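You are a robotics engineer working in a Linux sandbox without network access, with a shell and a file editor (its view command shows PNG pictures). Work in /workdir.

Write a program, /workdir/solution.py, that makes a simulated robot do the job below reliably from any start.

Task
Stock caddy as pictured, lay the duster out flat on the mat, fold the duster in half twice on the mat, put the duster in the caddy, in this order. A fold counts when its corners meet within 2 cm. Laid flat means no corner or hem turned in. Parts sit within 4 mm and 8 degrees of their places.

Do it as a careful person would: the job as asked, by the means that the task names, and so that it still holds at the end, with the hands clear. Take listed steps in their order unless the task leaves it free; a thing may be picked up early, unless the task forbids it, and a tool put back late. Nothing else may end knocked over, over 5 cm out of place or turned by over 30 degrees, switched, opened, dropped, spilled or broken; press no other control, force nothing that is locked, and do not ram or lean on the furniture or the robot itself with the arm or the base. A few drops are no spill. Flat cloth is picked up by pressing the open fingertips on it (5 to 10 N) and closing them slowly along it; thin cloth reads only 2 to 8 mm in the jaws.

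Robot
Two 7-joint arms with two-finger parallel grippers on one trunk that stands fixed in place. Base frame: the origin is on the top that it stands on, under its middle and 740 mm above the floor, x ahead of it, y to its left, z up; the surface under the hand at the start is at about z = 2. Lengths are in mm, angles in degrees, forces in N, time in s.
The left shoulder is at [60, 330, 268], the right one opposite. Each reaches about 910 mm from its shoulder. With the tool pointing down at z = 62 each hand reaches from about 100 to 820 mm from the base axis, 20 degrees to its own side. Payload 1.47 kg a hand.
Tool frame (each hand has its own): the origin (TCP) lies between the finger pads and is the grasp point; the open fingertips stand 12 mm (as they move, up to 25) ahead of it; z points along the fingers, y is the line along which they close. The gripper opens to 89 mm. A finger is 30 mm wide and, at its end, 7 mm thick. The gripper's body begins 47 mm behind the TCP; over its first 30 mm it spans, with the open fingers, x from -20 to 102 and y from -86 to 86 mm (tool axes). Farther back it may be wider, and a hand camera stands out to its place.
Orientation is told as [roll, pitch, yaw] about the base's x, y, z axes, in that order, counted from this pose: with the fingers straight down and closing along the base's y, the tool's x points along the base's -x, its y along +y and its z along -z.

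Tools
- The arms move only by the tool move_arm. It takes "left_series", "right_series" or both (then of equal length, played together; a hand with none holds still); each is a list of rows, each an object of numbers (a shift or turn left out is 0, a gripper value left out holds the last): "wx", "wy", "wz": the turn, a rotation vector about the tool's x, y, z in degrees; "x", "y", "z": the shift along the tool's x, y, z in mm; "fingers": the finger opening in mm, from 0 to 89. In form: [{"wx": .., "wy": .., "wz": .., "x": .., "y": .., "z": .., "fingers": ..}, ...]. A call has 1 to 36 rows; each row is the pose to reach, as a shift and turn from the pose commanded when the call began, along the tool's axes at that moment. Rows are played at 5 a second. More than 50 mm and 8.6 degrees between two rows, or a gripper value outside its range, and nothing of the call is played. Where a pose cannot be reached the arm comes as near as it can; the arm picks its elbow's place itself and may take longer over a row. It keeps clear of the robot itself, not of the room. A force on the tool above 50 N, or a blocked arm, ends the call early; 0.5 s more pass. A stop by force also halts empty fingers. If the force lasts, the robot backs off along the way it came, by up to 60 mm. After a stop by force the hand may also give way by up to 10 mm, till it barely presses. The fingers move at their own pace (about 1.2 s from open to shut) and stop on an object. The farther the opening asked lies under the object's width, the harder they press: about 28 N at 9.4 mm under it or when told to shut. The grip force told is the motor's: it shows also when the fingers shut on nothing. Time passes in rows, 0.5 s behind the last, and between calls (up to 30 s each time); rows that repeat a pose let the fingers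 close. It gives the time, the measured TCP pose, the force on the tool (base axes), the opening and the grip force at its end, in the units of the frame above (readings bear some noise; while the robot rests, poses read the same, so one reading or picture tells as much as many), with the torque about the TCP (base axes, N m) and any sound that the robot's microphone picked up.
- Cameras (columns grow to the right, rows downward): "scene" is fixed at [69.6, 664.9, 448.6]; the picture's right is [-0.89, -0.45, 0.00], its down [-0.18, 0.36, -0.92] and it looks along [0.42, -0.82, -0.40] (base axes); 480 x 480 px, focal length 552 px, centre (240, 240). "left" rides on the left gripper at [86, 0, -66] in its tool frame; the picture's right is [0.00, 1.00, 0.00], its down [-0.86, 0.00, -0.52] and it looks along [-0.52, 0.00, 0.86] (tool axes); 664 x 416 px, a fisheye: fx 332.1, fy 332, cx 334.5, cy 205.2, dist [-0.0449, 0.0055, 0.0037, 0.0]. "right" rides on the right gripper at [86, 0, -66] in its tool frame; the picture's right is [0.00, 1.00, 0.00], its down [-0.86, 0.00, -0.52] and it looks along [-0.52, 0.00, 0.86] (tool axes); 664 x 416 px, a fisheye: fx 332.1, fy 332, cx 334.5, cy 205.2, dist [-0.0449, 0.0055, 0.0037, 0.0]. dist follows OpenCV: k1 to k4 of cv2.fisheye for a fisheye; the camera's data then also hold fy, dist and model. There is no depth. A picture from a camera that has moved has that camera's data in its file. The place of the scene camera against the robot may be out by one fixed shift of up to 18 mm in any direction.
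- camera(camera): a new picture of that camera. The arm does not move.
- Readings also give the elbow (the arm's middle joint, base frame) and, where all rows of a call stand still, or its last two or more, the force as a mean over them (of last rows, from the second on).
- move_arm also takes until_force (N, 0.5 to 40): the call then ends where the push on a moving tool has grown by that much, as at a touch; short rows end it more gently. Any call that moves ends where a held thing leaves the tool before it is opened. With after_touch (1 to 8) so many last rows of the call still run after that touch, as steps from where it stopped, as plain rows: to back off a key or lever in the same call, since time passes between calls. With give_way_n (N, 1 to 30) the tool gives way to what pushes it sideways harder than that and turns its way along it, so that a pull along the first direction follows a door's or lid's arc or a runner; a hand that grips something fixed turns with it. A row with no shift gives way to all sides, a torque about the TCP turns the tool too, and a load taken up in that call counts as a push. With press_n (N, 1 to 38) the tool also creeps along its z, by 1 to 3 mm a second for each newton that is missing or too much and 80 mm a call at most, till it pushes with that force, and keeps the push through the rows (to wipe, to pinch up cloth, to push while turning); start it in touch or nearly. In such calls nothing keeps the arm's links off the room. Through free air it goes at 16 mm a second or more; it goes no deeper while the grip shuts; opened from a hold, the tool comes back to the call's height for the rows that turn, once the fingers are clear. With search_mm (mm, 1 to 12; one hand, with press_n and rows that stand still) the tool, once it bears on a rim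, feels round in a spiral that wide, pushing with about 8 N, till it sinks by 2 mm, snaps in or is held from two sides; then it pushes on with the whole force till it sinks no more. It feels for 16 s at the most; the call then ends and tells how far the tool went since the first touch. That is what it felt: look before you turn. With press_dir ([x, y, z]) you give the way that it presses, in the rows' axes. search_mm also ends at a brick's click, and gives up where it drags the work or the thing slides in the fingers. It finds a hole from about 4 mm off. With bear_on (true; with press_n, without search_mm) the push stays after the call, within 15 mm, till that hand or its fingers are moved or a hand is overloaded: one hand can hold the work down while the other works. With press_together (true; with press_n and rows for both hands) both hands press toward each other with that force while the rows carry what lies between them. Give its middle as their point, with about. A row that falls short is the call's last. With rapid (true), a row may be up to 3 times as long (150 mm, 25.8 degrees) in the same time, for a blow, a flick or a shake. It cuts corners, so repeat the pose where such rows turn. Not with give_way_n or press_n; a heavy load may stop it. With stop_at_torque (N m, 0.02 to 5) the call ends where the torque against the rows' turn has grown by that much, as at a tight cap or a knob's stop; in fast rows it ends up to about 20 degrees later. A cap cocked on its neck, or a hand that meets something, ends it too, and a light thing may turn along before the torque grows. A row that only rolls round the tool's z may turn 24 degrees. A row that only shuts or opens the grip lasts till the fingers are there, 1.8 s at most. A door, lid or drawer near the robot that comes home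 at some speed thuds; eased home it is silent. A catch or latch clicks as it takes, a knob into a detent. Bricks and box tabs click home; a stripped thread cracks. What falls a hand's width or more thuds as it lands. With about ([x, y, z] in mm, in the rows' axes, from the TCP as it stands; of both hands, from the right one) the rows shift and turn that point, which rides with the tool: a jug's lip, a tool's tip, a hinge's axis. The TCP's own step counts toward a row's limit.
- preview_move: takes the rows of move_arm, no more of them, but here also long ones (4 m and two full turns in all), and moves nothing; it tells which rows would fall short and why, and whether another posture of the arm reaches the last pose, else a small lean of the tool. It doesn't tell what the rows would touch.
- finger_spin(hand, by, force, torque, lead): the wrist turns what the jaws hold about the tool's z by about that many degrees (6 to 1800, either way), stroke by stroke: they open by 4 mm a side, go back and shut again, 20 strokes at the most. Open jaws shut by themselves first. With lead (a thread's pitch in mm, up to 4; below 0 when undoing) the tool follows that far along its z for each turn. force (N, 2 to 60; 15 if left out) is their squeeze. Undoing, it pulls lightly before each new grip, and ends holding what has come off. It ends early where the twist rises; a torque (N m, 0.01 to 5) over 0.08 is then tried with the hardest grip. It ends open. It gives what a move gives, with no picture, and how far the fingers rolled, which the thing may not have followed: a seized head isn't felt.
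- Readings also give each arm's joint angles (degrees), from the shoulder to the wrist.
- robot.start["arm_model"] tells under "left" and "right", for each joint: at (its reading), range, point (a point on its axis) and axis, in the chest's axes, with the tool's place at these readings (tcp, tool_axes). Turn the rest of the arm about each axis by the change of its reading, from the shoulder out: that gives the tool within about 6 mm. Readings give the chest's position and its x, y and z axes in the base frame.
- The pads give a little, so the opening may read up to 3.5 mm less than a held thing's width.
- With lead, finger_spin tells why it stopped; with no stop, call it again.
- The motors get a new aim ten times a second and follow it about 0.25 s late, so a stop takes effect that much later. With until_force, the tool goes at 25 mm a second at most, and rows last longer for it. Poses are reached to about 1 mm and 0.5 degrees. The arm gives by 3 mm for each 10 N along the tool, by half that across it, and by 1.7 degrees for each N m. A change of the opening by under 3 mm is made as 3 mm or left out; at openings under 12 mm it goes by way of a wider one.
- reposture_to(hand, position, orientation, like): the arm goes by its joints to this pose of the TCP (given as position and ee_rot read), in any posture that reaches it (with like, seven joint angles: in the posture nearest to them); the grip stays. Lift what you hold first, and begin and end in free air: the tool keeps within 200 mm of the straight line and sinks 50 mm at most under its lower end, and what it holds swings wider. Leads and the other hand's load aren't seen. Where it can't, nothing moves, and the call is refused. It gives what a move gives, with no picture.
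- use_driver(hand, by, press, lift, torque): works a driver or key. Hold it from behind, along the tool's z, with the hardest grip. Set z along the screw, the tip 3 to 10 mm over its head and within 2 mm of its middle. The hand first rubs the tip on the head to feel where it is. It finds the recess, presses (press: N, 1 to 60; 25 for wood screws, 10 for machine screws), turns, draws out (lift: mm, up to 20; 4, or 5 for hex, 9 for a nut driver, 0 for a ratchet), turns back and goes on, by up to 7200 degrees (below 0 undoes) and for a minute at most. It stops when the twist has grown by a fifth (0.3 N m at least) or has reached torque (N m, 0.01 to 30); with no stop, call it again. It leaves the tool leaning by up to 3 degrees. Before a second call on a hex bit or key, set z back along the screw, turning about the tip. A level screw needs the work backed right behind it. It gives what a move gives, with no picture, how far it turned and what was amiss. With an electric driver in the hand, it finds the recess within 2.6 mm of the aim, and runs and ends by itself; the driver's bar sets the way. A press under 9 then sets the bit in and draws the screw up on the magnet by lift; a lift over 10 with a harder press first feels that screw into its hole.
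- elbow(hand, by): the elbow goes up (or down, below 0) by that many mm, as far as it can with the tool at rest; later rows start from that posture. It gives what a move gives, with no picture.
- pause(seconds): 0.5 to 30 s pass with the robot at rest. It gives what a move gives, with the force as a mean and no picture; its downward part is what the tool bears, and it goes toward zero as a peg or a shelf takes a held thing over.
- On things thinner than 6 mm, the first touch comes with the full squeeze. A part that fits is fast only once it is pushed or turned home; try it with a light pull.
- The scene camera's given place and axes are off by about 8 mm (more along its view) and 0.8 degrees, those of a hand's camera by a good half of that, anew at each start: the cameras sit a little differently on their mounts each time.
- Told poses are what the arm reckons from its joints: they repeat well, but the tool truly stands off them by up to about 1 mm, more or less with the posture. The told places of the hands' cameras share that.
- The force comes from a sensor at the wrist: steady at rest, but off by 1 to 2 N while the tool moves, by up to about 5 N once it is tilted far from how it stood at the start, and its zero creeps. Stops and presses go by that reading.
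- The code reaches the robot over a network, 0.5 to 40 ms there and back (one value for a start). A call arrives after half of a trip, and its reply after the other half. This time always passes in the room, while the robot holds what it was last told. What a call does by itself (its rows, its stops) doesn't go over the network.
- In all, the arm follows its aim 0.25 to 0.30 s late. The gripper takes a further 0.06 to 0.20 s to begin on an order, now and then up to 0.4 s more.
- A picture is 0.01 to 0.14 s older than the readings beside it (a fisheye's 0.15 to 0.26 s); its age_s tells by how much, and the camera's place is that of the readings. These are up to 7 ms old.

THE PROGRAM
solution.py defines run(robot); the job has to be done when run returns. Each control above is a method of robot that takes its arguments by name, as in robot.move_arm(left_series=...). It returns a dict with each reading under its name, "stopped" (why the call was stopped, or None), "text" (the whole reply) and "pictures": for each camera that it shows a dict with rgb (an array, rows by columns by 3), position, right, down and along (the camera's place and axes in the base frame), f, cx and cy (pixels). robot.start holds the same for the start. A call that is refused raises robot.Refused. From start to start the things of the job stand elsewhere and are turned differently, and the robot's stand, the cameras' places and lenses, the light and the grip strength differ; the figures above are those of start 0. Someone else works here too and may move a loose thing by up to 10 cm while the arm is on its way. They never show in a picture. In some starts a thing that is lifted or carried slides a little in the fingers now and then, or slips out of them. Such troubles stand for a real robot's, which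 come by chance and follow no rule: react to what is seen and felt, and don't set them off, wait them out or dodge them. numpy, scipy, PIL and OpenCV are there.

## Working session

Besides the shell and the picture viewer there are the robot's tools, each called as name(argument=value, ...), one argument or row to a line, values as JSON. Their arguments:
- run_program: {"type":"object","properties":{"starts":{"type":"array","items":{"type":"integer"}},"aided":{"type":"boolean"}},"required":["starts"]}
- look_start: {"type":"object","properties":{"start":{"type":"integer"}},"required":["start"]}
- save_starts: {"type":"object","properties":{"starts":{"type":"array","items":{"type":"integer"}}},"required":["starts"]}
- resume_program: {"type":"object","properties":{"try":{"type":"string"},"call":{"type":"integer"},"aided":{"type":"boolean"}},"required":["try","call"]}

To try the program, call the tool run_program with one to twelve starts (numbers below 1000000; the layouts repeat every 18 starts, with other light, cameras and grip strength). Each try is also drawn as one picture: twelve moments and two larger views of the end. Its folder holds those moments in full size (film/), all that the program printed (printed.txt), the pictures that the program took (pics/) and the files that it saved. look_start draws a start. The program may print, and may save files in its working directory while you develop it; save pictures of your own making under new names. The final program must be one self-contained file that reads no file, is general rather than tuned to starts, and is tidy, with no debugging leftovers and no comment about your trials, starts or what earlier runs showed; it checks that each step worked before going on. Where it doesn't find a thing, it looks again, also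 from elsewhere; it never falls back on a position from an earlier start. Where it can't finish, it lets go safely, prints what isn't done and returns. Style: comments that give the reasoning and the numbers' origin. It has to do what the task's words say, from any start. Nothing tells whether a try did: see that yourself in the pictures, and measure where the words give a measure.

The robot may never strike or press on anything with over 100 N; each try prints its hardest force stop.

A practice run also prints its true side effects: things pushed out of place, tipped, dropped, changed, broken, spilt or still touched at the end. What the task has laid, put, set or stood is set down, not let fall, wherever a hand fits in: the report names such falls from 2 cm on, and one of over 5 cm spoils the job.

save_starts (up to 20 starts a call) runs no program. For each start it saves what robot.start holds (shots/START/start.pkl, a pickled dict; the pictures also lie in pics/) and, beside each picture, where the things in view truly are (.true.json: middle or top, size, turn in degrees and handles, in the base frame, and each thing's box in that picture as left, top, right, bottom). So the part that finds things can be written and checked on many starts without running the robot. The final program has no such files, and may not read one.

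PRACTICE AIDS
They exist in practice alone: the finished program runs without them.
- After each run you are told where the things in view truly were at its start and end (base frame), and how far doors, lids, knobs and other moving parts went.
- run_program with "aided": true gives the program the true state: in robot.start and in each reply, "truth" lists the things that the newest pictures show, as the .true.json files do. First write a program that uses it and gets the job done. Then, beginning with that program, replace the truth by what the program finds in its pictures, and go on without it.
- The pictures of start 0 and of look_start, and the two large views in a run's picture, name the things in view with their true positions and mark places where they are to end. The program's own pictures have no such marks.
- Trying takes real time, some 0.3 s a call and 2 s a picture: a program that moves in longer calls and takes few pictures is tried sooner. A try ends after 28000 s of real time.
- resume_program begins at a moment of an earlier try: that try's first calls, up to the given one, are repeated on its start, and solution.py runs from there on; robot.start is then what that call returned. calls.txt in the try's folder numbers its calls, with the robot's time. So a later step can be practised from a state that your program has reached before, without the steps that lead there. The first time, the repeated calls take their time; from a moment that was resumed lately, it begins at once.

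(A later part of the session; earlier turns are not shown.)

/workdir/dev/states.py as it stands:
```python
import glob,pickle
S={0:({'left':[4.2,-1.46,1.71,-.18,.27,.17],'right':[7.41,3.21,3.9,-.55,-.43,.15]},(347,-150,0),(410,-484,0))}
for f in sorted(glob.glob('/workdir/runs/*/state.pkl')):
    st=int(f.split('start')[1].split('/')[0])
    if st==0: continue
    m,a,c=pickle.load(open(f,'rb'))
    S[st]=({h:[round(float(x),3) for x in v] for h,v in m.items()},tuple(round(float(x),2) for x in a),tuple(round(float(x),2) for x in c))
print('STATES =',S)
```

```bash
cd /workdir && wc -l dev/p*.py dev/q*.py && cat dev/mk.sh dev/final.sh dev/d5.py && cat dev/q1*.py dev/q2*.py
```

```text
    65 dev/p0_head.py
   255 dev/p1_motion.py
   159 dev/p2_view.py
   147 dev/p3_fix.py
   173 dev/p4_items.py
   180 dev/p5_bench.py
   356 dev/p6_stock.py
   129 dev/p7_sheet.py
   247 dev/p8_hands.py
   259 dev/p9_lay.py
   115 dev/q0_flat.py
   270 dev/q1_fold.py
    28 dev/q2_run.py
  2383 total
#!/bin/sh
# development build: all parts, the logging helpers and a driver
cd /workdir; python3 dev/states.py > /tmp/states.py; cat dev/p[0-9]_*.py dev/q[0-9]_*.py dev/dbg.py /tmp/states.py "$@" > solution.py 2>/dev/null; python3 -m py_compile solution.py && date
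#!/bin/sh
# the tidy build; $1 = output
cd /workdir; cat dev/p[0-9]_*.py dev/q[0-9]_*.py | grep -v '#DBG$' | python3 -c "
import sys,re; s=sys.stdin.read(); s=re.sub(r'\n{4,}','\n\n\n',s); s=re.sub(r'([^\n])\n\n(# -{20})',r'\1\n\n\n\2',s); sys.stdout.write(s.rstrip()+'\n')" > $1; python3 dev/names.py $1; wc -l $1
AGAIN=True
CAP=4500
# ---------------------------------------------------------------------------------------------
# Folding the duster and putting it away
# ---------------------------------------------------------------------------------------------

PATIENCE = 5000.0   # seconds; opening and folding the duster takes about 800, so this allows for several goes
HALF = SIDE / 2
PACK_Z = 8.0        # the height of the folded duster's outline
FOUR_LAYERS = 3.8   # its thickness, as the jaws read it
LET_GO = 22.0       # fingers that open no wider than this don't push the layers about
FINGER_END = 7.0
# The first fold's crease is the spine. To take it, the inner fingertip pins all layers, and the outer one sweeps in.
# Near its ends the first fold's pinch leaves one strip standing, and the second fold takes no more than that.
END_PINCH, END_PIN, END_INSET = 38.0, 29.0, 20.0
# The two spines of the finished pack are gathered up together, by a little more than two strips.
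PACK_PINCH, PACK_PIN = 47.0, 38.0
PACK_AXLE = 90.0    # led sideways over the mat, the pack turns about a point this far behind the fingers
OVER_RIM = ((-95, 20), (-45, 62), (55, 62), (105, 33), (145, 15))  # (way past the tray's rim, fingertips' height)
# The second fold's arc: (angle round the spine's middle, height, lean outward, share of the lean backward).
SWING = ((12, 35, 5, 0), (35, 60, 10, 0.67), (55, 60, 10, 1), (72, 55, 10, 1), (90, 50, 10, 1), (110, 48, 10, 1),
         (130, 48, 10, 1), (145, 48, 10, 1))
# Its end: (distance inside the spine, height). Any lower, the fingertips would drag the half that stays.
LANDING = ((31, 45), (19, 28), (9, 14))


def pinned(pin, yaw, spine, opening, drop):
    """The pose that has the inner fingertip on a point, and the outer one `drop` lower, toward `spine`."""
    pose = Pose(pin, yaw, lean_toward(-spine, min(np.degrees(np.arcsin(drop / (opening + FINGER_END))), 13.0)))
    outward = pose.axes[:, 1] * np.sign(pose.axes[:2, 1] @ spine)
    return pose.moved(opening / 2 * outward - tip_reach(opening) * pose.axes[:, 2])


class Folder(Flattener):
    """Folds the duster and lays it in the caddy's tray."""

    def __init__(self, bench):
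        super().__init__(bench)
        self.longer_end = None  # after the first fold: toward the end at which the lower layer sticks out

    def fold_plans(self, sheet):
        """Ways to lift the line between the near half and the far one, and lay it down as the pack's far edge."""
        mat = self.bench.mat
        ends = (sheet.quad[[0, 1]] + sheet.quad[[3, 2]]) / 2
        line, forward, hang = ends[1] - ends[0], bearing(mat.angle), HALF - STRIP

        def stations(inset, twists, place, drag, lean):
            pair = Pair(ends.mean(0), heading(line), np.linalg.norm(line) - 2 * inset, 0, twists)
            laid = pair._replace(middle=mat.world(place), heading=wrap(mat.angle + 90, pair.heading))
            # The hands glide as the hems touch, which sweeps those back, and then draw the layers straight.
            path = ((hang + drag + 10, hang + 27), (hang + drag, hang - 1), (hang + drag / 5, hang - 16),
                    (drag / 3 + 18, 24), (8, 12), (0, 9))
            # They end upright, which leaves their pleats standing for the second fold.
            return [pair.touching(), pair.at(hang + 20), *(
                laid.at(MAT_Z + z, -to_go * forward, lean_toward(-forward, lean * (to_go > 0))) for to_go, z in path)]

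        # The nearer and the farther left the pack lies, the gentler is its way to the caddy.
        for inset, twists, x, drag, lean in product((18, 30, 42), twist_choices(), (65, 85, 105, 125), (60, 40, 20),
                                                    (TRAIL_LEAN, 10)):
            plan = partial(stations, inset, twists, (x, 24), drag, lean)
            yield lean / 20 + drag / 40 - inset / 24 - x / 60, plan, plan

    def fold_once(self, sheet):
        """Lifted along its middle line, the duster hangs corner to corner; so it is laid down again."""
        plan = self.best(self.fold_plans(sheet), WIDE_PINCH)
        if not plan:
            raise Trouble("there is no room to fold the duster")
        stations = plan()
        # The cloth is never quite square. Its far half ends up below, shifted toward the longer diagonal's end.
        # In doubt it is taken to be the right end, which leaves the pack better placed for the way to the caddy.
        skew = dist(*sheet.quad[[1, 3]]) - dist(*sheet.quad[[0, 2]])
        self.longer_end = np.array([0.0, 1.0 if skew > 7 else -1.0])
        log('skew %.1f'%skew)  #DBG
        log('FOLD',plan.args,self.longer_end,[{h[0]:(p.position.astype(int).tolist(),int(p.yaw)) for h,p in st.items()} for st in (stations[0],stations[-1])])  #DBG
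        self.pinch(stations[0], WIDE_PINCH)
        if not all(1.4 < self.arms.opening(hand) < 3.6 for hand in HANDS):  # one clean pleat reads 2 to 3 mm
            self.release(HANDS, WIDE_PINCH)
            raise Trouble("the middle line could not be pinched up")
        self.carry(stations[1:3], step=18.0)
        self.arms.call("pause", seconds=2.0)
        pw(self.arms,'hung')  #DBG
        self.carry(stations[3:], step=15.0)
        self.arms.set_fingers(HANDS, LET_GO)
        self.rise(HANDS)
        self.tail = -bearing(self.bench.mat.angle)
        return middle_of(stations[-1]) + 55 * self.tail

    def spine_of(self, sheet):
        """The direction in which the spine faces, and its middle."""
        spine = bearing(wrap(sheet.box.angle, heading(-self.tail), 90.0))
        centre = sheet.box.world((0, 0))
        return spine, centre + ((sheet.outline - centre) @ spine).max() * spine

    def let_go(self):
        self.arms.set_fingers(["right"], LET_GO)
        self.rise(["right"])
        pw(self.arms,'let go')  #DBG

    def swing_plans(self, sheet):
        """Ways to lead one end of the spine round its middle to the other end.

        The hand passes over the pack's open side, low enough for the half that stays to lie still, and turns
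        half round, so that the half it leads rolls over. Only the spine holds both layers, hence this way.
        """
        spine, middle = self.spine_of(sheet)
        radius = np.hypot(HALF - END_INSET, END_PIN - 9)

        def stations(end, side, trail):
            along = end * leftward(spine)
            # With this lean the inner finger bears the push and the outer one reaches below the spine's top.
            grip = touching(middle + (HALF - END_INSET) * along + (END_PINCH / 2 - END_PIN) * spine,
                            heading(spine) + 90 * side, lean_toward(-spine, 2.0))
            poses = [grip := self.arms.unwound("right", grip)]
            for angle, z, outward_lean, share in SWING:
                ray = bearing(heading(along) + end * angle)
                poses.append(tips_at(middle + np.sqrt(radius ** 2 - z ** 2) * ray, z,
                                     grip.yaw + end * np.interp(angle, (10, 160), (0, 180)),
                                     lean_toward(ray, outward_lean) + lean_toward(-end * leftward(ray), share * trail)))
            for inside, z in LANDING:
                poses.append(tips_at(middle - np.sqrt((radius + 3) ** 2 - z ** 2) * along - inside * spine, z,
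                                     grip.yaw + end * 180, lean_toward(-spine, TRAIL_LEAN)))
            return [{"right": pose} for pose in poses]

        # The lower layer goes round the outside of the new fold, which uses up what it has to spare at its end.
        for end, side, trail in product((1, -1), (1, -1), (15, 5)):
            plan = partial(stations, end, side, trail)
            yield 2 * end * leftward(spine) @ self.longer_end + trail / 20, plan, plan

    def take_end(self, grip, spine):
        self.approach(grip, END_PINCH, ())
        inner = -np.sign(grip["right"].axes[:2, 1] @ spine)
        openings = [END_PINCH, END_PINCH, *np.linspace(END_PINCH, 13, 9), 13]
        self.arms.press({"right": finger_rows(END_PINCH, openings, inner)}, PIN_FORCE)
        self.shut(grip)
        if not self.holds("right", FIRM_PLEAT):
            self.let_go()
            raise Trouble("the fingers missed the spine")

    def fold_again(self, sheet):
        plan = self.best(self.swing_plans(sheet), END_PINCH)
        if not plan:
            raise Trouble("there is no room to fold the duster again")
        stations, (spine, middle) = plan(), self.spine_of(sheet)
        log('SWING',plan.args,[{h[0]:(p.position.astype(int).tolist(),int(p.yaw)) for h,p in st.items()} for st in (stations[0],stations[-1])])  #DBG
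        self.take_end(stations[0], spine)
        self.carry(stations[1:-3], step=14.0)
        self.carry(stations[-3:], step=6.0)
        self.let_go()
        return (middle + middle_of(stations[-1]) - HALF * spine) / 2

    def stow_plans(self, sheet):
        """Ways to take the pack by its spine and lead it like a trailer: round, over the rim and along the tray.

        It is never lifted off, since a hanging pack drapes and its corners come apart.
        """
        spine, middle = self.spine_of(sheet)
        edge = ((sheet.outline - middle) @ spine)[np.abs((sheet.outline - middle) @ leftward(spine)) < 15].max()
        pin, caddy, rim = middle + (edge - PACK_PIN) * spine, self.bench.caddy, TRAY_SIZE[1] / 2
        courses = np.linspace(heading(spine), wrap(caddy.angle - 90, heading(spine)), 10)

        def stations(side, steer, slant, lane, tilt):
            grip = pinned(at_height(pin, MAT_Z + FOUR_LAYERS), courses[0] + 90 * side, spine, PACK_PINCH, FOUR_LAYERS)
            way = [(pin + 10 * spine, courses[0])]
            for before, course in zip(courses, courses[1:]):
                step = np.radians(abs(course - before)) * PACK_AXLE / np.sin(np.radians(steer))
                way.append((way[-1][0] + step * bearing((before + course) / 2 + np.sign(course - before) * steer), course))
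            # It then slants into its lane, and ends with the spine 14 mm short of the far wall.
            x, y = caddy.local(way[-1][0]) - TRAY_MIDDLE
            for gone in np.linspace(0, y + rim - 14 - PACK_PIN, 2 + int(abs(y + rim) // 14))[1:]:
                shift = np.clip(lane - x, *(sense * gone * np.tan(np.radians(slant)) for sense in (-1, 1)))
                way.append((caddy.world(TRAY_MIDDLE + (x + shift, y - gone)), courses[-1]))
            poses = [grip := self.arms.unwound("right", grip)]
            for point, course in way:
                z = np.interp(rim - caddy.local(point)[1], *np.transpose(OVER_RIM))
                lean = lean_toward(-bearing(course), 15.0) + lean_toward(-leftward(bearing(course)), tilt * (z > 19))
                poses.append(self.arms.drawn_out("right", tips_at(point, z, grip.yaw + course - courses[0], lean)))
            return [{"right": pose} for pose in poses]

        def checked(plan):
            """The stations, if the pack's side gets past the items and ends within the tray."""
            sides = np.array([station["right"].position[:2] + (HALF / 2 + 2) * bearing(caddy.angle) for station in plan()])
            fits = caddy.local(sides[-5])[0] - TRAY_MIDDLE[0] < TRAY_SIZE[0] / 2 - 5
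            return plan() if fits and self.bench.caddy_room(at_height(sides, CADDY_TOP + 20)) > 0 else None

        for side, steer, slant, lane, tilt in product((1, -1), (60, 68, 78, 88), (25, 35, 45, 60), (0, -10, 10), (0, 8)):
            plan = partial(stations, side, steer, slant, lane, tilt)
            yield -abs(steer - 66) / 15 - slant / 15 - abs(lane) / 30 - tilt / 8, partial(checked, plan), plan

    def take_pack(self, grip, spine):
        """The hand leans more as it closes: were the outer fingertip to rise, it would ride over the lower spine."""
        arms = self.arms
        self.level(self.approach(grip, PACK_PINCH, ()), PACK_PINCH)
        now = arms.aim["right"]
        outward = now.axes[:, 1] * np.sign(now.axes[:2, 1] @ spine)
        pin = now.position - PACK_PINCH / 2 * outward + tip_reach(PACK_PINCH) * now.axes[:, 2]
        drop = np.clip(-outward[2] * (PACK_PINCH + FINGER_END), FOUR_LAYERS - 0.3, FOUR_LAYERS + 0.4) - 0.3
        openings = [PACK_PINCH, PACK_PINCH, *np.arange(PACK_PINCH, 11, -3), 6, 0, 0, 0]
        rows = [arms.rows("right", [pinned(pin - 0.01 * k * UP, now.yaw, spine, opening, drop)], opening)[0]
                for k, opening in enumerate(openings)]
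        arms.press({"right": rows}, PINCH_FORCE)
        show(arms,'right','gathered T %s'%arms.torque('right')); arms.robot.camera(camera='right')  #DBG
        arms.follow({"right": [arms.aim["right"].moved(UP * z) for z in (2, 4, 6)]}, fingers=0)
        pw(arms,'spine drop %.1f'%(-outward[2] * (PACK_PINCH + FINGER_END)))  #DBG
        if not self.holds("right", FOUR_LAYERS - 0.5):
            self.let_go()
            raise Trouble("the fingers missed one of the pack's spines")

    def stow(self, sheet):
        """Take the folded duster by its spine and lay it in the caddy's tray."""
        arms = self.arms
        self.bench.park("left")
        self.bench.relocate_caddy()
        plan = self.best(self.stow_plans(sheet), 0.0)
        if not plan:
            raise Trouble("there is no room to lay the duster in the caddy")
        stations = plan()
        log('STOW',plan.args,[{h[0]:(p.position.astype(int).tolist(),int(p.yaw)) for h,p in st.items()} for st in (stations[0],stations[10],stations[-1])])  #DBG
        spine = self.spine_of(sheet)[0]
        self.take_pack(stations[0], spine)
        try:
            self.carry(stations[1:11], step=10.0)
            pw(arms,'turned'); arms.robot.camera(camera='right')  #DBG
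            self.carry(stations[11:], step=14.0)
        finally:  # should it slip out on the way, the pack has turned as far as the hand
            self.tail = -bearing(heading(spine) + arms.aim["right"].yaw - stations[0]["right"].yaw)
        self.let_go()
        arms.go("right", arms.aim["right"].at_z(190.0))
        return self.bench.caddy.world(TRAY_MIDDLE)

    def in_tray(self, sheet):
        return (np.abs(self.bench.caddy.local(sheet.outline) - TRAY_MIDDLE) < TRAY_SIZE / 2 + 2).all()

    def is_pack(self, sheet, folds):
        """Whether the duster shows neatly folded so often.

        Corners 20 mm apart make the pack about 8 mm too wide, or leave a twentieth of the rectangle round it empty.
        In the tray the pleat by which it was led takes up some more.
        """
        spare, fill = np.sort(sheet.size) - (HALF, SIDE / folds), sheet.share * SIDE ** 2 / np.prod(sheet.size)
        most, least_fill = (10.0, 0.94) if self.in_tray(sheet) else (8.0, 0.955)
        log('  PACK',folds,spare.round(),round(fill,3),sheet.blunt.round(),spread(self.arms))  #DBG
        return -10 < spare.min() and spare.max() < most and fill > least_fill

    def put_away(self, middle):
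        """Lay the duster flat, fold it twice and stow it, looking after each step.

        A step gives about where the duster then lies. What is no neat pack on the way is opened again, and so is
        one that a step fails on three times running.
        """
        folds = mishaps = 0
        folds = getattr(self,'start_folds',0)  #DBG
        while self.arms.reading["t"] < PATIENCE:
            try:
                sheet = self.look(middle, (330.0, 280.0)[folds - 1], PACK_Z) if folds else self.smooth(self.look(middle))
                middle, good = sheet.middle, self.is_pack(sheet, folds) if folds else sheet.is_flat()
                if getattr(self,'start_folds',0): self.start_folds=good=0  #DBG
                if good and folds == 2 and self.in_tray(sheet):
                    return
                if good and self.on_mat(sheet.outline) and mishaps < 3:
                    middle, folds = (self.fold_once, self.fold_again, self.stow)[folds](sheet), min(folds + 1, 2)
                else:
                    if folds: log('REDO')  #DBG
                    middle, folds = self.unfold(sheet) if folds and sheet.share < 0.7 else self.open_further(sheet), 0
                mishaps = 0
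            except Trouble as why:
                print(f"Trying again: {why}")
                log('TROUBLE',why)  #DBG
                mishaps += 1
                self.set_down()
        raise Trouble("it would not " + ("stay folded" if folds else "lie flat on the mat"))


# ---------------------------------------------------------------------------------------------
# The job
# ---------------------------------------------------------------------------------------------

def run(robot):
    bench = Bench(robot)
    to_do = ["stocking the caddy", "folding the duster and putting it in the caddy"]
    try:
        views = bench.survey()
        log('t',bench.arms.reading['t'],bench.mat,bench.caddy,bench.leaflet)  #DBG
        pickle.dump((bench.mounts,tuple(bench.mat),tuple(bench.caddy)),open('state.pkl','wb'))  #DBG
        Stocker(bench, views).stock()
        to_do.pop(0)
        bench.relocate_leaflet()
        log('STOCKED',bench.arms.reading['t'],bench.leaflet)  #DBG
        middle = find_duster(views[0])
        Folder(bench).put_away(bench.mat.world((0, 350)) if middle is None else middle)
        log('DONE',bench.arms.reading['t'])  #DBG
        again(bench)  #DBG
        to_do.pop(0)
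    except Trouble as why:
        print(f"Giving up: {why}")
        log('GIVEUP',why)  #DBG
    finally:
        if to_do:
            print("Not done: " + "; ".join(to_do))
        bench.withdraw()
```

```bash
cd /workdir && cat dev/p0*.py dev/p1*.py
```

```text
"""Stock the cleaning caddy, lay the duster flat, fold it twice and put it in the caddy.

Lengths are in mm, angles in degrees, forces in N, all in the base frame.
"""
from collections import Counter, namedtuple
from contextlib import suppress
from functools import cache, partial
from itertools import permutations, product

import cv2
import numpy as np
from scipy import ndimage
from scipy.optimize import least_squares, minimize
from scipy.spatial.transform import Rotation

HANDS = ("left", "right")
UP = np.array([0.0, 0.0, 1.0])


class Trouble(Exception):
    """A step that did not work out."""


def other(hand):
    return "left" if hand == "right" else "right"


def unit(v):
    v = np.asarray(v, float)
    return v / (np.linalg.norm(v, axis=-1, keepdims=True) + 1e-12)


def dist(a, b):
    return float(np.linalg.norm(np.subtract(a, b)))


def heading(v):
    return float(np.degrees(np.arctan2(v[1], v[0])))


def bearing(angle):
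    """The level unit vector with that heading."""
    return np.array([np.cos(np.radians(angle)), np.sin(np.radians(angle))])


def leftward(v):
    """A level vector turned by a quarter turn to the left."""
    v = np.asarray(v, float)
    return np.stack([-v[..., 1], v[..., 0]], -1)


def wrap(angle, about=0.0, period=360.0):
    return about + (angle - about + period / 2) % period - period / 2


def at_height(xy, z):
    xy = np.asarray(xy, float)[..., :2]
    return np.concatenate([xy, np.broadcast_to(z, xy.shape[:-1])[..., None]], -1)


def turn(vector):
    """The rotation matrix of a rotation vector in degrees."""
    return Rotation.from_rotvec(np.asarray(vector, float), degrees=True).as_matrix()


# ---------------------------------------------------------------------------------------------
# Poses and motion
# ---------------------------------------------------------------------------------------------

TOOL_DOWN = np.diag([-1.0, 1.0, -1.0])    # the tool's axes at roll = pitch = yaw = 0
CAMERA_AT = np.array([86.0, 0.0, -66.0])  # a hand camera in its tool frame
CAMERA_TILT = 31.0                        # it looks this far across the tool's z
ROW_TURN = 8.0                            # a row may turn 8.6 degrees
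WRIST_RANGE = 165.0                       # the last joint ends at 175 degrees
OPEN = 89.0
# From the arm model: the sixth joint lies 247 mm behind the TCP and 76 mm aside, toward the base,
# and the elbow's range lets it be 139 to 648 mm from the shoulder.
WRIST_BEHIND, WRIST_OFFSET, STRETCH = 247.0, 76.0, (135.0, 640.0)
SHOULDER_Z, UPPER_ARM, FOREARM = 268.0, 298.0, 351.0


class Pose(namedtuple("Pose", "position yaw lean")):
    """A tool pose: fingers down, turned by yaw, then leant by a level rotation vector."""

    def __new__(cls, position, yaw, lean=(0.0, 0.0)):
        return super().__new__(cls, np.array(position, float), float(yaw), np.array(lean, float))

    @property
    def axes(self):
        return turn([*self.lean, 0.0]) @ turn([0.0, 0.0, self.yaw]) @ TOOL_DOWN

    @classmethod
    def from_axes(cls, position, axes):
        pivot = np.cross(-UP, axes[:, 2])
        angle = np.degrees(np.arctan2(np.linalg.norm(pivot), -axes[2, 2]))
        lean = angle * unit(pivot)
        return cls(position, heading(-(turn(-lean) @ axes)[:, 0]), lean[:2])

    def moved(self, shift):
        return Pose(self.position + shift, self.yaw, self.lean)

    def at(self, position):
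        return Pose(position, self.yaw, self.lean)

    def at_z(self, z):
        return self.at(at_height(self.position, z))

    def toward(self, other, share):
        return Pose(*(a + share * (b - a) for a, b in zip(self, other)))


def lean_toward(direction, angle):
    """The lean that makes the fingers point that far toward a level direction."""
    return -angle * leftward(unit(np.asarray(direction)[:2]))


def camera_pose(camera, yaw, tilt=CAMERA_TILT):
    """The tool pose that puts its camera at a point; with the full tilt it looks straight down."""
    pose = Pose(camera, yaw, lean_toward(bearing(yaw), -tilt))
    return pose.moved(-pose.axes @ CAMERA_AT)


def tip_reach(opening):
    """How far the fingertips stand ahead of the TCP: 12 when open, 25 when shut, along an arc."""
    return float(np.interp(opening, [0, 20, 40, 60, 75, 89], [25.0, 24.5, 23.0, 20.0, 16.5, 12.0]))


class Arms:
    """Both arms, driven by absolute poses; keeps the newest readings."""

    def __init__(self, robot):
        self.robot = robot
        self.reading = dict(robot.start)
        self.stopped = None
        self.base = {h: np.array(robot.start["arm_model"][h]["point"][0][:2]) for h in HANDS}
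        self.aim = {h: self.pose(h) for h in HANDS}  # the pose last commanded, which rows count from

    def call(self, control, **arguments):
        if time.time()-T0>CAP: raise TimeUp  #DBG
        try:
            reply = getattr(self.robot, control)(**arguments)
        except self.robot.Refused as why:
            raise Trouble(f"{control} was refused: {why}") from None
        self.reading.update(reply)
        self.stopped = reply["stopped"]
        return reply

    def opening(self, hand):
        return self.reading[hand + "_opening"]

    def squeeze(self, hand):
        return self.reading[hand + "_finger_force"]

    def force(self, hand):
        return np.array(self.reading[hand + "_force"])

    def torque(self, hand):
        return np.array(self.reading[hand + "_ft_torque"])

    def radius(self, hand, point):
        return dist(point[:2], self.base[hand])

    def mid_yaw(self, hand, point):
        """The yaw that has the last joint in mid-range: the camera faces away from the arm's base."""
        return heading(point[:2] - self.base[hand]) + (180.0 if hand == "left" else -180.0)

    def wrist(self, hand, point, yaw):
        """About how far from its middle the last joint stands at such a pose."""
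        return abs(wrap(yaw - self.mid_yaw(hand, np.asarray(point))))

    def stretch(self, hand, pose):
        """How far the upright arm's sixth joint is from its shoulder."""
        flange = pose.position - WRIST_BEHIND * pose.axes[:, 2]
        return float(np.hypot(self.radius(hand, flange) - WRIST_OFFSET, flange[2] - SHOULDER_Z))

    def ease(self, hand, pose):
        """How far a pose is from the limits of the upright arm, in mm or degrees; below 0 it is beyond one."""
        flange, stretch = pose.position - WRIST_BEHIND * pose.axes[:, 2], self.stretch(hand, pose)
        return min(self.radius(hand, flange) - 160, stretch - STRETCH[0], STRETCH[1] - stretch,
                   WRIST_RANGE - self.wrist(hand, flange, pose.yaw))

    def drawn_in(self, hand, pose):
        """The pose, moved toward the arm's base as far as it takes to reach it at its height."""
        inward = at_height(unit(self.base[hand] - pose.position[:2]), 0.0)
        while self.stretch(hand, pose) > STRETCH[1] and self.radius(hand, pose.position) > 400:
            pose = pose.moved(3 * inward)
        return pose

    def drawn_out(self, hand, pose):
        """The pose, moved away from the arm's base till the elbow can bend far enough for it."""
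        outward = at_height(unit(pose.position[:2] - self.base[hand]), 0.0)
        while self.stretch(hand, pose) < STRETCH[0] + 4:
            pose = pose.moved(2 * outward)
        return pose

    def spheres(self, hand, pose):
        """Middles and radii of spheres round the upright arm; the joints' housings stand out sideways."""
        shoulder = at_height(self.base[hand], SHOULDER_Z)
        flange = pose.position - WRIST_BEHIND * pose.axes[:, 2]
        outward = at_height(unit((flange - shoulder)[:2]), 0.0)
        wrist = flange - WRIST_OFFSET * unit(outward - pose.axes[:, 2] * (outward @ pose.axes[:, 2]))
        stretch, line = dist(wrist, shoulder), unit(wrist - shoulder)
        along = np.clip((stretch ** 2 + UPPER_ARM ** 2 - FOREARM ** 2) / (2 * stretch), -UPPER_ARM, UPPER_ARM)
        elbow = shoulder + along * line + np.sqrt(UPPER_ARM ** 2 - along ** 2) * np.cross(line, np.cross(UP, outward))
        middles = [*np.linspace(shoulder, shoulder - UP * 200, 3), *np.linspace(shoulder, elbow, 4)[1:],
                   *np.linspace(elbow, wrist, 5)[1:], *np.linspace(flange, pose.position, 4),
                   *(pose.position + pose.axes @ part for part in (CAMERA_AT, (0, 45, -50), (0, -45, -50)))]
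        return np.array(middles), np.array([140, 65, 65, 100, 100, 110, 70, 70, 70, 90, 55, 55, 55, 30, 35, 40, 40])

    def gap(self, **poses):
        """The room between the arms, with the hands at these poses or else where they are."""
        (a, ra), (b, rb) = (self.spheres(h, poses.get(h, self.aim[h])) for h in HANDS)
        return float((np.linalg.norm(a[:, None] - b, axis=2) - ra[:, None] - rb).min())

    def pose(self, hand):
        """The measured pose. Its yaw counts whole turns, so that no move winds past the wrist's stop."""
        axes = Rotation.from_euler("xyz", self.reading[hand + "_ee_rot"], degrees=True).as_matrix()
        pose = Pose.from_axes(self.reading[hand + "_position"], axes @ TOOL_DOWN)
        joint = self.reading[hand + "_joint angles"][6] * (1 if hand == "left" else -1)
        return Pose(pose.position, wrap(pose.yaw, self.mid_yaw(hand, pose.position) + joint), pose.lean)

    def unwound(self, hand, pose):
        return Pose(pose.position, wrap(pose.yaw, self.mid_yaw(hand, pose.position)), pose.lean)

    def rows(self, hand, poses, fingers=None):
        now = self.aim[hand]
        back = now.axes.T
        rows = []
        for pose in poses:
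            shift = back @ (pose.position - now.position)
            twist = Rotation.from_matrix(back @ pose.axes).as_rotvec(degrees=True)
            row = dict(zip(("x", "y", "z", "wx", "wy", "wz"), map(float, (*shift, *twist))))
            rows.append(row if fingers is None else dict(row, fingers=float(fingers)))
        return rows

    def follow(self, paths, step=45.0, fingers=None, **options):
        """Move through way poses, {hand: [pose, ...]}, `step` mm a row; two hands keep in step."""
        tracks = {h: [self.aim[h]] for h in paths}
        for goals in zip(*paths.values()):
            legs = {h: (tracks[h][-1], self.unwound(h, goal)) for h, goal in zip(paths, goals)}
            count = int(np.ceil(max(max(
                dist(a.position, b.position) / step,
                np.hypot(b.yaw - a.yaw, dist(a.lean, b.lean) * 1.1) / ROW_TURN, 0.01)
                for a, b in legs.values())))
            for h, (a, b) in legs.items():
                tracks[h] += [a.toward(b, k / count) for k in range(1, count + 1)]
        tracks = {h: track[1:] for h, track in tracks.items()}
        while True:
            # A call has 36 rows at most, and its turn must stay under half a revolution.
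            count = min(36, *(len(track) for track in tracks.values()))
            while any(abs(track[count - 1].yaw - track[0].yaw) > 150 for track in tracks.values()):
                count -= 1
            series = {h + "_series": self.rows(h, track[:count], fingers) for h, track in tracks.items()}
            self.call("move_arm", **series, **options)
            ends = {h: track[count - 1] for h, track in tracks.items()}
            tracks = {h: track[count:] for h, track in tracks.items()}
            self.track_aims(ends)
            if self.stopped or any(self.missed(h, end) for h, end in ends.items()):
                return False
            if not any(tracks.values()):
                return True

    def track_aims(self, goals):
        """The arm ends up to 1 mm beside its aim, at random; so trust the goal, unless it gave up on it."""
        for hand, goal in goals.items():
            now = self.pose(hand)
            goal = Pose(goal.position, wrap(goal.yaw, now.yaw), goal.lean)
            off = self.stopped or dist(now.position, goal.position) > 4 or self.missed(hand, goal)
            self.aim[hand] = goal.toward(now, 1.0 if off else 0.2)

    def missed(self, hand, goal):
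        now = self.pose(hand)
        twist = np.degrees(Rotation.from_matrix(now.axes.T @ goal.axes).magnitude())
        return dist(now.position, goal.position) > 8 or twist > 4

    def go(self, hand, *poses, **options):
        self.go_both({hand: poses}, **options)

    def go_both(self, paths, **options):
        if not self.follow(paths, **options):
            raise Trouble(f"{' and '.join(paths)} hand did not arrive: {self.stopped or 'out of reach'}")

    def can_reach(self, hand, *poses):
        """Ask the robot whether the way through these poses is open to the arm."""
        track = [self.aim[hand]]
        for pose in poses:
            a, b = track[-1], self.unwound(hand, pose)
            count = int(abs(b.yaw - a.yaw) // 60) + 1
            track += [a.toward(b, k / count) for k in range(1, count + 1)]
        reply = self.robot.preview_move(**{hand + "_series": self.rows(hand, track[1:])})
        return "fall short" not in reply["text"]

    def square_up(self, hand, tolerance=30.0):
        """Undo the elbow's drift, which brings joints to their stops and swings the wrist toward the other arm."""
        joints, pose = self.reading[hand + "_joint angles"], self.aim[hand]
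        if max(abs(joints[2]), abs(joints[4])) > tolerance:
            side = 1 if hand == "left" else -1
            upright = [-side * heading(pose.position[:2] - self.base[hand]), 0.0, 0.0, joints[3], 0.0, joints[5],
                       side * (pose.yaw - self.mid_yaw(hand, pose.position))]
            angles = Rotation.from_matrix(pose.axes @ TOOL_DOWN).as_euler("xyz", degrees=True)
            t=self.reading['t']  #DBG
            try:
                self.call("reposture_to", hand=hand, position=pose.position.tolist(), orientation=angles.tolist(),
                          like=[float(angle) for angle in upright])
            except Trouble as why:
                log(why)  #DBG
                return
            show(self,hand,'squared from %s in %.1f'%(np.round(joints),self.reading['t']-t))  #DBG
            self.track_aims({hand: pose})

    def set_fingers(self, hands, opening, **options):
        self.call("move_arm", **{h + "_series": [{"fingers": float(opening)}] for h in hands}, **options)

    def press(self, rows, force, **options):
        """Play rows, {hand: [row, ...]}, while the tools press along their z; they end where that took them."""
        reply = self.call("move_arm", **{h + "_series": rows[h] for h in rows}, press_n=force, **options)
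        self.aim.update({h: self.pose(h) for h in rows})
        return reply
```

```bash
cd /workdir && cat dev/p5*.py dev/p7*.py
```

```text
# ---------------------------------------------------------------------------------------------
# The workbench: looking round, and keeping clear of what stands there
# ---------------------------------------------------------------------------------------------

# The leaflet stands behind the mat and the wall behind that; figures in the mat's frame, measured
# in pictures, with 8 mm to spare.
LEAFLET_FOOT, LEAFLET_LEAN, LEAFLET_TOP, LEAFLET_WIDTH = 192.0, 0.5, 270.0, 436.0
WALL = 390.0
MAST_RADIUS, ARM_RADIUS = 85.0, 100.0  # with the distance that the robot keeps from itself
NEAREST, FARTHEST = 185.0, 700.0       # the reach from an arm's base with the fingers down
TRAVEL_Z = 300.0                       # a TCP this high has the whole hand above the leaflet
# Places and yaws from which the right camera sees the whole of its side of the table.
OVERVIEWS = (((380, -310, 520), -90), ((380, -400, 500), -100), ((420, -220, 520), -120))


def hand_points(pose, opening):
    """Points on the outside of a hand: fingers, linkage, body, camera and wrist."""
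    tip, half = tip_reach(opening), opening / 2
    slabs = [((-15, 0, 15), half, tip), ((-15, 0, 15), half + 8, tip), ((-15, 0, 15), half + 14, tip - 18),
             ((-18, 0, 18), half + 28, tip - 38), ((-20, 20), half + 42, -47), ((-42, 42), 55, -77),
             ((70, 102), 25, -47), ((115,), 25, -90), ((-45, 45), 35, -200)]
    local = np.array([[x, side * y, z] for xs, y, z in slabs for x in xs for side in (-1, 1)])
    return pose.position + local @ pose.axes.T


def room_from(points, item, foot, axis):
    """How far points are from an item, taken as a cylinder."""
    along = (points - foot) @ axis
    aside = np.linalg.norm(points - foot - along[:, None] * axis, axis=1) - item.width / 2
    return float(np.max([aside, along - item.height, -along], axis=0).min())


def find_leaflet(view, mat):
    """Between which y of the mat's frame the leaflet stands, by the two green caddies in its lower row."""
    z, y = np.meshgrid(np.arange(0.0, 140.0, 2.0), np.arange(-400.0, 350.0, 2.0), indexing="ij")
    face = at_height(mat.world(np.stack([LEAFLET_FOOT + 8 + LEAFLET_LEAN * z, y], -1)), z)
    places = sorted(y[patch].mean() for patch in patches(view.sample(caddy_mask(view), face) > 0.5, 700))
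    if len(places) != 2 or abs(places[1] - places[0] - 200) > 30:
        return -LEAFLET_WIDTH / 2 - 60, LEAFLET_WIDTH / 2 + 10  # anywhere behind the mat
    middle = places[1] - 102.0
    return middle - LEAFLET_WIDTH / 2, middle + LEAFLET_WIDTH / 2


class Bench:
    """What the robot knows of its workbench, and its means of looking at it."""

    def __init__(self, robot):
        self.arms = Arms(robot)
        self.mounts = {h: np.zeros(6) for h in HANDS}
        self.mat = self.caddy = self.leaflet = None

    def look(self, *hands):
        """New views. A picture is up to 0.26 s older than its pose, so the arms come to rest first."""
        self.arms.call("pause", seconds=0.5)
        views = [View(self.arms.robot.camera(camera=h)["pictures"][h], self.mounts[h], self.arms.opening(h))
                 for h in hands]
        return views[0] if len(views) == 1 else views

    def room(self, points):
        """How far points are from the wall, the leaflet, the mast and the arms' columns."""
        x, y = self.mat.local(points).T
        z = points[:, 2]
        leaflet = np.max([0.9 * (LEAFLET_FOOT + LEAFLET_LEAN * z - x), z - LEAFLET_TOP,
                          self.leaflet[0] - y, y - self.leaflet[1]], axis=0)
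        columns = [np.linalg.norm(points[:, :2] - base, axis=1) - ARM_RADIUS for base in self.arms.base.values()]
        return float(np.min([WALL - x, leaflet, np.linalg.norm(points[:, :2], axis=1) - MAST_RADIUS, *columns]))

    def caddy_room(self, points):
        """How far points are from the stocked caddy: from its walls, and from its row of items."""
        def outside(middle, size):
            return (np.abs(self.caddy.local(points) - middle) - np.divide(size, 2)).max(1)

        z = points[:, 2]
        walls = np.max([outside(CADDY_MIDDLE, CADDY_SIZE), -outside(TRAY_MIDDLE, TRAY_SIZE), z - CADDY_TOP], axis=0)
        # The row is 44 mm wide up to the spray's shoulder, and 26 mm above that.
        rows = [np.maximum(outside((0, 0), (width, 215)), z - CADDY_FLOOR - top) for width, top in ((44, 79), (26, 116))]
        return float(min(walls.min(), np.min(rows)))

    def transit_height(self, hand, goal, least=160.0):
        """The lowest height from which the hand's way to a goal passes the leaflet."""
        now, goal = self.arms.aim[hand], self.arms.unwound(hand, goal)
        for height in np.arange(least, TRAVEL_Z + 30, 20.0):
            way = [now.toward(goal, share).at_z(height) for share in np.linspace(0, 1, 15)]
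            room = [self.room(hand_points(pose, OPEN)) for pose in way]
            if min(room) >= min(20.0, room[0], room[-1]):
                return height
        return TRAVEL_Z + 30

    def travel(self, hand, goal, height, **options):
        """Up to a height, across, and down to the goal; the way across bends round the arm's base."""
        arms = self.arms
        for last_try in (False, True):
            now = arms.aim[hand]
            start, end = (arms.drawn_in(hand, pose.at_z(max(height, pose.position[2])))
                          for pose in (now, arms.unwound(hand, goal)))
            half = start.toward(end, 0.5)
            short = min(280.0, max(arms.radius(hand, pose.position) for pose in (start, end))) - arms.radius(hand, half.position)
            half = half.moved(at_height(max(short, 0.0) * unit(half.position[:2] - arms.base[hand]), 0.0))
            # At full stretch the hand first rises as straight as it can, and comes down the same way.
            up, down = (arms.drawn_in(hand, low.at_z((low.position[2] + high.position[2]) / 2))
                        for low, high in ((now, start), (goal, end)))
            if arms.follow({hand: [up, start, half, end, down, goal]}, **options):
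                return
            if arms.stopped or last_try:
                raise Trouble(f"the {hand} hand did not arrive: {arms.stopped or 'out of reach'}")
            show(arms,hand,'SHORT of %s'%(goal,))  #DBG
            arms.square_up(hand, tolerance=5.0)

    def move(self, hand, goal, least=160.0, **options):
        self.travel(hand, goal, self.transit_height(hand, goal, least), **options)

    def parking(self, hand):
        """A pose out of the other hand's way."""
        side = 1 if hand == "left" else -1
        return Pose([360.0, 480.0 * side, TRAVEL_Z + 30], 150.0 * side)

    def park(self, hand):
        goal = self.parking(hand)
        if dist(self.arms.aim[hand].position, goal.position) > 10:
            self.travel(hand, goal._replace(yaw=self.arms.aim[hand].yaw) if self.arms.wrist(
                hand, goal.position, self.arms.aim[hand].yaw) < 140 else goal, 200.0)

    def withdraw(self):
        """Put down by touch whatever a hand still holds, and park both."""
        arms = self.arms
        for hand in HANDS:
            with suppress(Trouble):
                if arms.opening(hand) > 0.9 and arms.squeeze(hand) > 3:
                    arms.follow({hand: [arms.aim[hand].at_z(25.0)]}, step=5.0, until_force=3.0)
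                    arms.set_fingers([hand], min(arms.opening(hand) + 20, OPEN))
                self.park(hand)

    def relocate_caddy(self):
        """Find the caddy again by its outline, from above; it may have been moved, but hardly turned round."""
        for yaw, aside in ((-270, (0, 0)), (-180, (40, 100)), (-90, (40, -100))):
            eye = at_height(self.caddy.world(np.add(CADDY_MIDDLE, aside)), 400.0)
            goal = camera_pose(eye, yaw, 15.0)
            outward = unit(goal.position[:2] - self.arms.base["right"])
            goal = goal.moved(at_height(outward * max(260 - self.arms.radius("right", goal.position), 0), 0.0))
            self.move("right", goal, TRAVEL_Z)
            view = self.look("right")
            caddy = caddy_by_outline(view, self.caddy)
            log('relocate',caddy and np.array(caddy)-self.caddy)  #DBG
            if caddy:
                self.caddy = caddy
                return view
        raise Trouble("the caddy was not found again")

    def relocate_leaflet(self):
        self.park("left")
        self.travel("right", camera_pose(*OVERVIEWS[0]), TRAVEL_Z, fingers=OPEN)
        self.leaflet = find_leaflet(self.look("right"), self.mat)

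    def survey(self):
        """Find the mat and the caddy and calibrate both cameras; gives the left camera's views."""
        arms = self.arms
        arms.go_both({h: [arms.aim[h].at_z(max(arms.aim[h].position[2], TRAVEL_Z + 30))] for h in HANDS}, fingers=OPEN)
        mat = caddy = None
        for place, yaw in OVERVIEWS:
            arms.go_both({"left": [camera_pose((400, 150, 480), 90)], "right": [camera_pose(place, yaw)]})
            left, right = ([view] for view in self.look(*HANDS))
            mat, caddy = mat or find_mat(right[0]), caddy or find_caddy(right[0])
            if mat and caddy:
                break
        else:
            raise Trouble("the mat and the caddy were not found")
        # Different yaws, heights and tilts separate the mount's six figures from one another.
        for yaw, tilt, height, aside in ((180, 20, 300, (60, 230)), (270, 8, 360, (20, 330)), (270, 25, 250, (0, 200))):
            holes = at_height(caddy.world((0, 0)), height - 30)
            over_holes = camera_pose(holes + at_height(bearing(-yaw) * (tilt - CAMERA_TILT) * 3, 0.0), -yaw, tilt)
            arms.go_both({"left": [camera_pose(at_height(mat.world(aside), height + 50), yaw, tilt)],
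                          "right": [over_holes]})
            for views, view in zip((left, right), self.look(*HANDS)):
                views.append(view)
        self.mat, self.caddy = calibrate(self.mounts["right"], mat, right, caddy, right[1:])
        calibrate(self.mounts["left"], self.mat, left, self.caddy)  # by the mat alone
        self.leaflet = find_leaflet(right[0], self.mat)
        return left


# ---------------------------------------------------------------------------------------------
# Seeing the duster
# ---------------------------------------------------------------------------------------------

SIDE = 274.0     # the duster is square; this is how it measures in a picture, lying flat
CLOTH_Z = 3.0    # the height of its outline where it lies flat
STRIP = 13.85    # it kinks in straight strips this wide, twenty to a side

# A corner of the outline: its two hems leave it `ahead` (counterclockwise) and `behind`, the cloth ends
# `blunt` mm short of where they meet, and `flaw` is small where it looks like one of the cloth's own.
Corner = namedtuple("Corner", "point index ahead behind blunt flaw")


def duster_mask(view):
    return view.colour((36, 60), sat=(0.42, 1.0), val=(0.08, 9.0))


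def find_duster(view):
    """The middle of the largest yellow patch on the table, or None."""
    found = patches(TABLE.draw(view, duster_mask(view), 15.0) > 0.5, 4000 / TABLE.cell ** 2)
    return TABLE.points[found[0]].mean(0) if found else None


class Sheet:
    """The duster as a view from above shows it: its outline and its corners."""

    def __init__(self, view, middle, z=CLOTH_Z):
        self.view = view
        self.grid = grid = Grid(middle - 300, middle + 300, 1.0)
        rgb = grid.draw(view, view.rgb, z)
        near = ndimage.binary_dilation(patches(grid.draw(view, duster_mask(view), z) > 0.5, 1)[0], iterations=4)
        # Red less blue, as a share of both, is 0.5 on the cloth in light and shade, and 0 on the table.
        yellow = ndimage.gaussian_filter((rgb[..., 0] - rgb[..., 2]) / (rgb[..., 0] + rgb[..., 2] + 0.02), 0.8)
        self.mask = ndimage.binary_fill_holes(patches(near & (yellow > 0.45 * np.median(yellow[near])), 1)[0])
        self.share = float(self.mask.sum()) / SIDE ** 2
        self.hidden = float(np.interp(self.share, (0.9, 0.97), (1, 0)))  # how likely more than a tip is out of sight
        self.middle = grid.points[self.mask].mean(0)
        self.depth = ndimage.distance_transform_edt(self.mask)
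        self.outline = self.evenly(grid.outline(self.mask))
        outward = -leftward(self.along(np.arange(len(self.outline)), 4))
        self.whole = view.sees(at_height(self.outline + 6 * outward, z)).mean() > 0.98
        # The smallest rectangle round it; of its four turns, the one nearest to the robot's own.
        centre, _, angle = cv2.minAreaRect(self.outline.astype(np.float32))
        self.box = Frame(*centre, wrap(angle, period=90))
        self.size = np.ptp(self.box.local(self.outline), axis=0)
        # What sticks out along its diagonals: far right, far left, near left and near right.
        self.quad = np.array([self.outline[np.argmax(self.outline @ bearing(self.box.angle + diagonal))]
                              for diagonal in (-45, 45, 135, 225)])
        # Hem 0 is the far one; the left, the near and the right one follow.
        self.hems = np.linalg.norm(np.roll(self.quad, -1, axis=0) - self.quad, axis=1)
        # How far each of these falls short of the rectangle's corner, along both sides together.
        self.blunt = (self.size - np.abs(2 * self.box.local(self.quad))).sum(1) / 2
        self.corners = self.find_corners()
        self.sharp = [any(c.flaw < 2.3 and c.blunt < 9 and dist(c.point, tip) < 14 for c in self.corners)
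                      for tip in self.quad]

    @staticmethod
    def evenly(points):
        """A closed outline, smoothed, counterclockwise and with a point every mm."""
        points = ndimage.gaussian_filter1d(points, 1.2, axis=0, mode="wrap")
        if np.sum(leftward(points) * np.roll(points, -1, 0)) < 0:
            points = points[::-1]
        points = np.vstack([points, points[:1]])
        way = np.concatenate([[0], np.cumsum(np.linalg.norm(np.diff(points, axis=0), axis=1))])
        return np.column_stack([np.interp(np.arange(0, way[-1], 1.0), way, points[:, k]) for k in range(2)])

    def at(self, index):
        return self.outline[np.asarray(index, int) % len(self.outline)]

    def along(self, index, span=8):
        return unit(self.at(np.add(index, span)) - self.at(np.subtract(index, span)))

    def inside(self, point, inset):
        """The place nearest to a point that lies so far inside the outline."""
        deep = self.grid.points[self.depth >= min(inset, self.depth.max())]
        return deep[np.argmin(np.linalg.norm(deep - point, axis=1))]

    def share_beyond(self, point, direction):
        """How much of the cloth's area shows beyond a point, in that direction."""
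        return float(np.sum((self.grid.points[self.mask][::16] - point) @ direction > 0)) * 16 / SIDE ** 2

    def tips(self):
        """Where the outline sticks out: the corners of its hull."""
        hull = cv2.convexHull(self.outline.astype(np.float32))
        return cv2.approxPolyDP(hull, 6.0, True)[:, 0].astype(float)

    def bends(self, span):
        """By how much the outline turns left at each of its points, from `span` before it to `span` after."""
        index = np.arange(len(self.outline))
        before, after = self.along(index - span, span - 1), self.along(index + span, span - 1)
        bend = np.degrees(np.arctan2(np.sum(leftward(before) * after, 1), np.sum(before * after, 1)))
        return ndimage.gaussian_filter1d(bend, span / 3.5, mode="wrap")

    def line(self, first, last):
        """The line through a stretch of outline: a point, the direction and how far the stretch strays."""
        points = self.at(np.arange(min(first, last), max(first, last)))
        middle = points.mean(0)
        direction = np.linalg.svd(points - middle, full_matrices=False)[2][0]
        direction *= np.sign(direction @ (self.at(last) - self.at(first)))
        return middle, direction, float(np.std((points - middle) @ leftward(direction)))

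    def find_corners(self):
        """The outline's convex bends, best first: sharp ones, and at a coarser scale those with a curled tip."""
        found = []
        for span, near, far, tip, penalty in ((7, 5, 32, 2.0, 0.0), (24, 24, 70, 17.0, 0.8)):
            bend = self.bends(span)
            for k in np.flatnonzero((bend > 45) & (bend == ndimage.maximum_filter1d(bend, 4 * span, mode="wrap"))):
                (a, u, stray_a), (b, v, stray_b) = self.line(k + near, k + far), self.line(k - near, k - far)
                angle = np.degrees(np.arccos(np.clip(u @ v, -1, 1)))
                if 40 < angle < 135:
                    point = a + u * np.linalg.solve(np.column_stack([u, -v]), b - a)[0]
                    blunt = np.linalg.norm(self.at(np.arange(k - near - 3, k + near + 4)) - point, axis=1).min()
                    flaw = abs(angle - 90) / 12 + max(blunt - tip, 0) / 1.5 + max(stray_a, stray_b) + penalty
                    found.append(Corner(point, int(k), u, v, float(blunt), float(flaw)))
        corners = []
        for corner in sorted(found, key=lambda corner: corner.flaw):
            if all(dist(corner.point, better.point) > 28 for better in corners):
                corners.append(corner)
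        return corners

    def is_flat(self):
        """Whether it shows all of its square. The least that can be turned in, one strip or a corner cut that
        far back, shortens a side or blunts a corner; a ridge leaves a notch in the outline."""
        notch = (self.size / 2 - np.abs(self.box.local(self.outline))).min(1)
        self.dbg=(self.hems.round(),self.blunt.round(),notch.max().round(1),''.join('.S'[int(v)] for v in self.sharp))  #DBG
        square = self.hems.min() > SIDE - 16 and self.blunt.max() < 16 and notch.max() < 12
        return self.whole and square and all(self.sharp)
```

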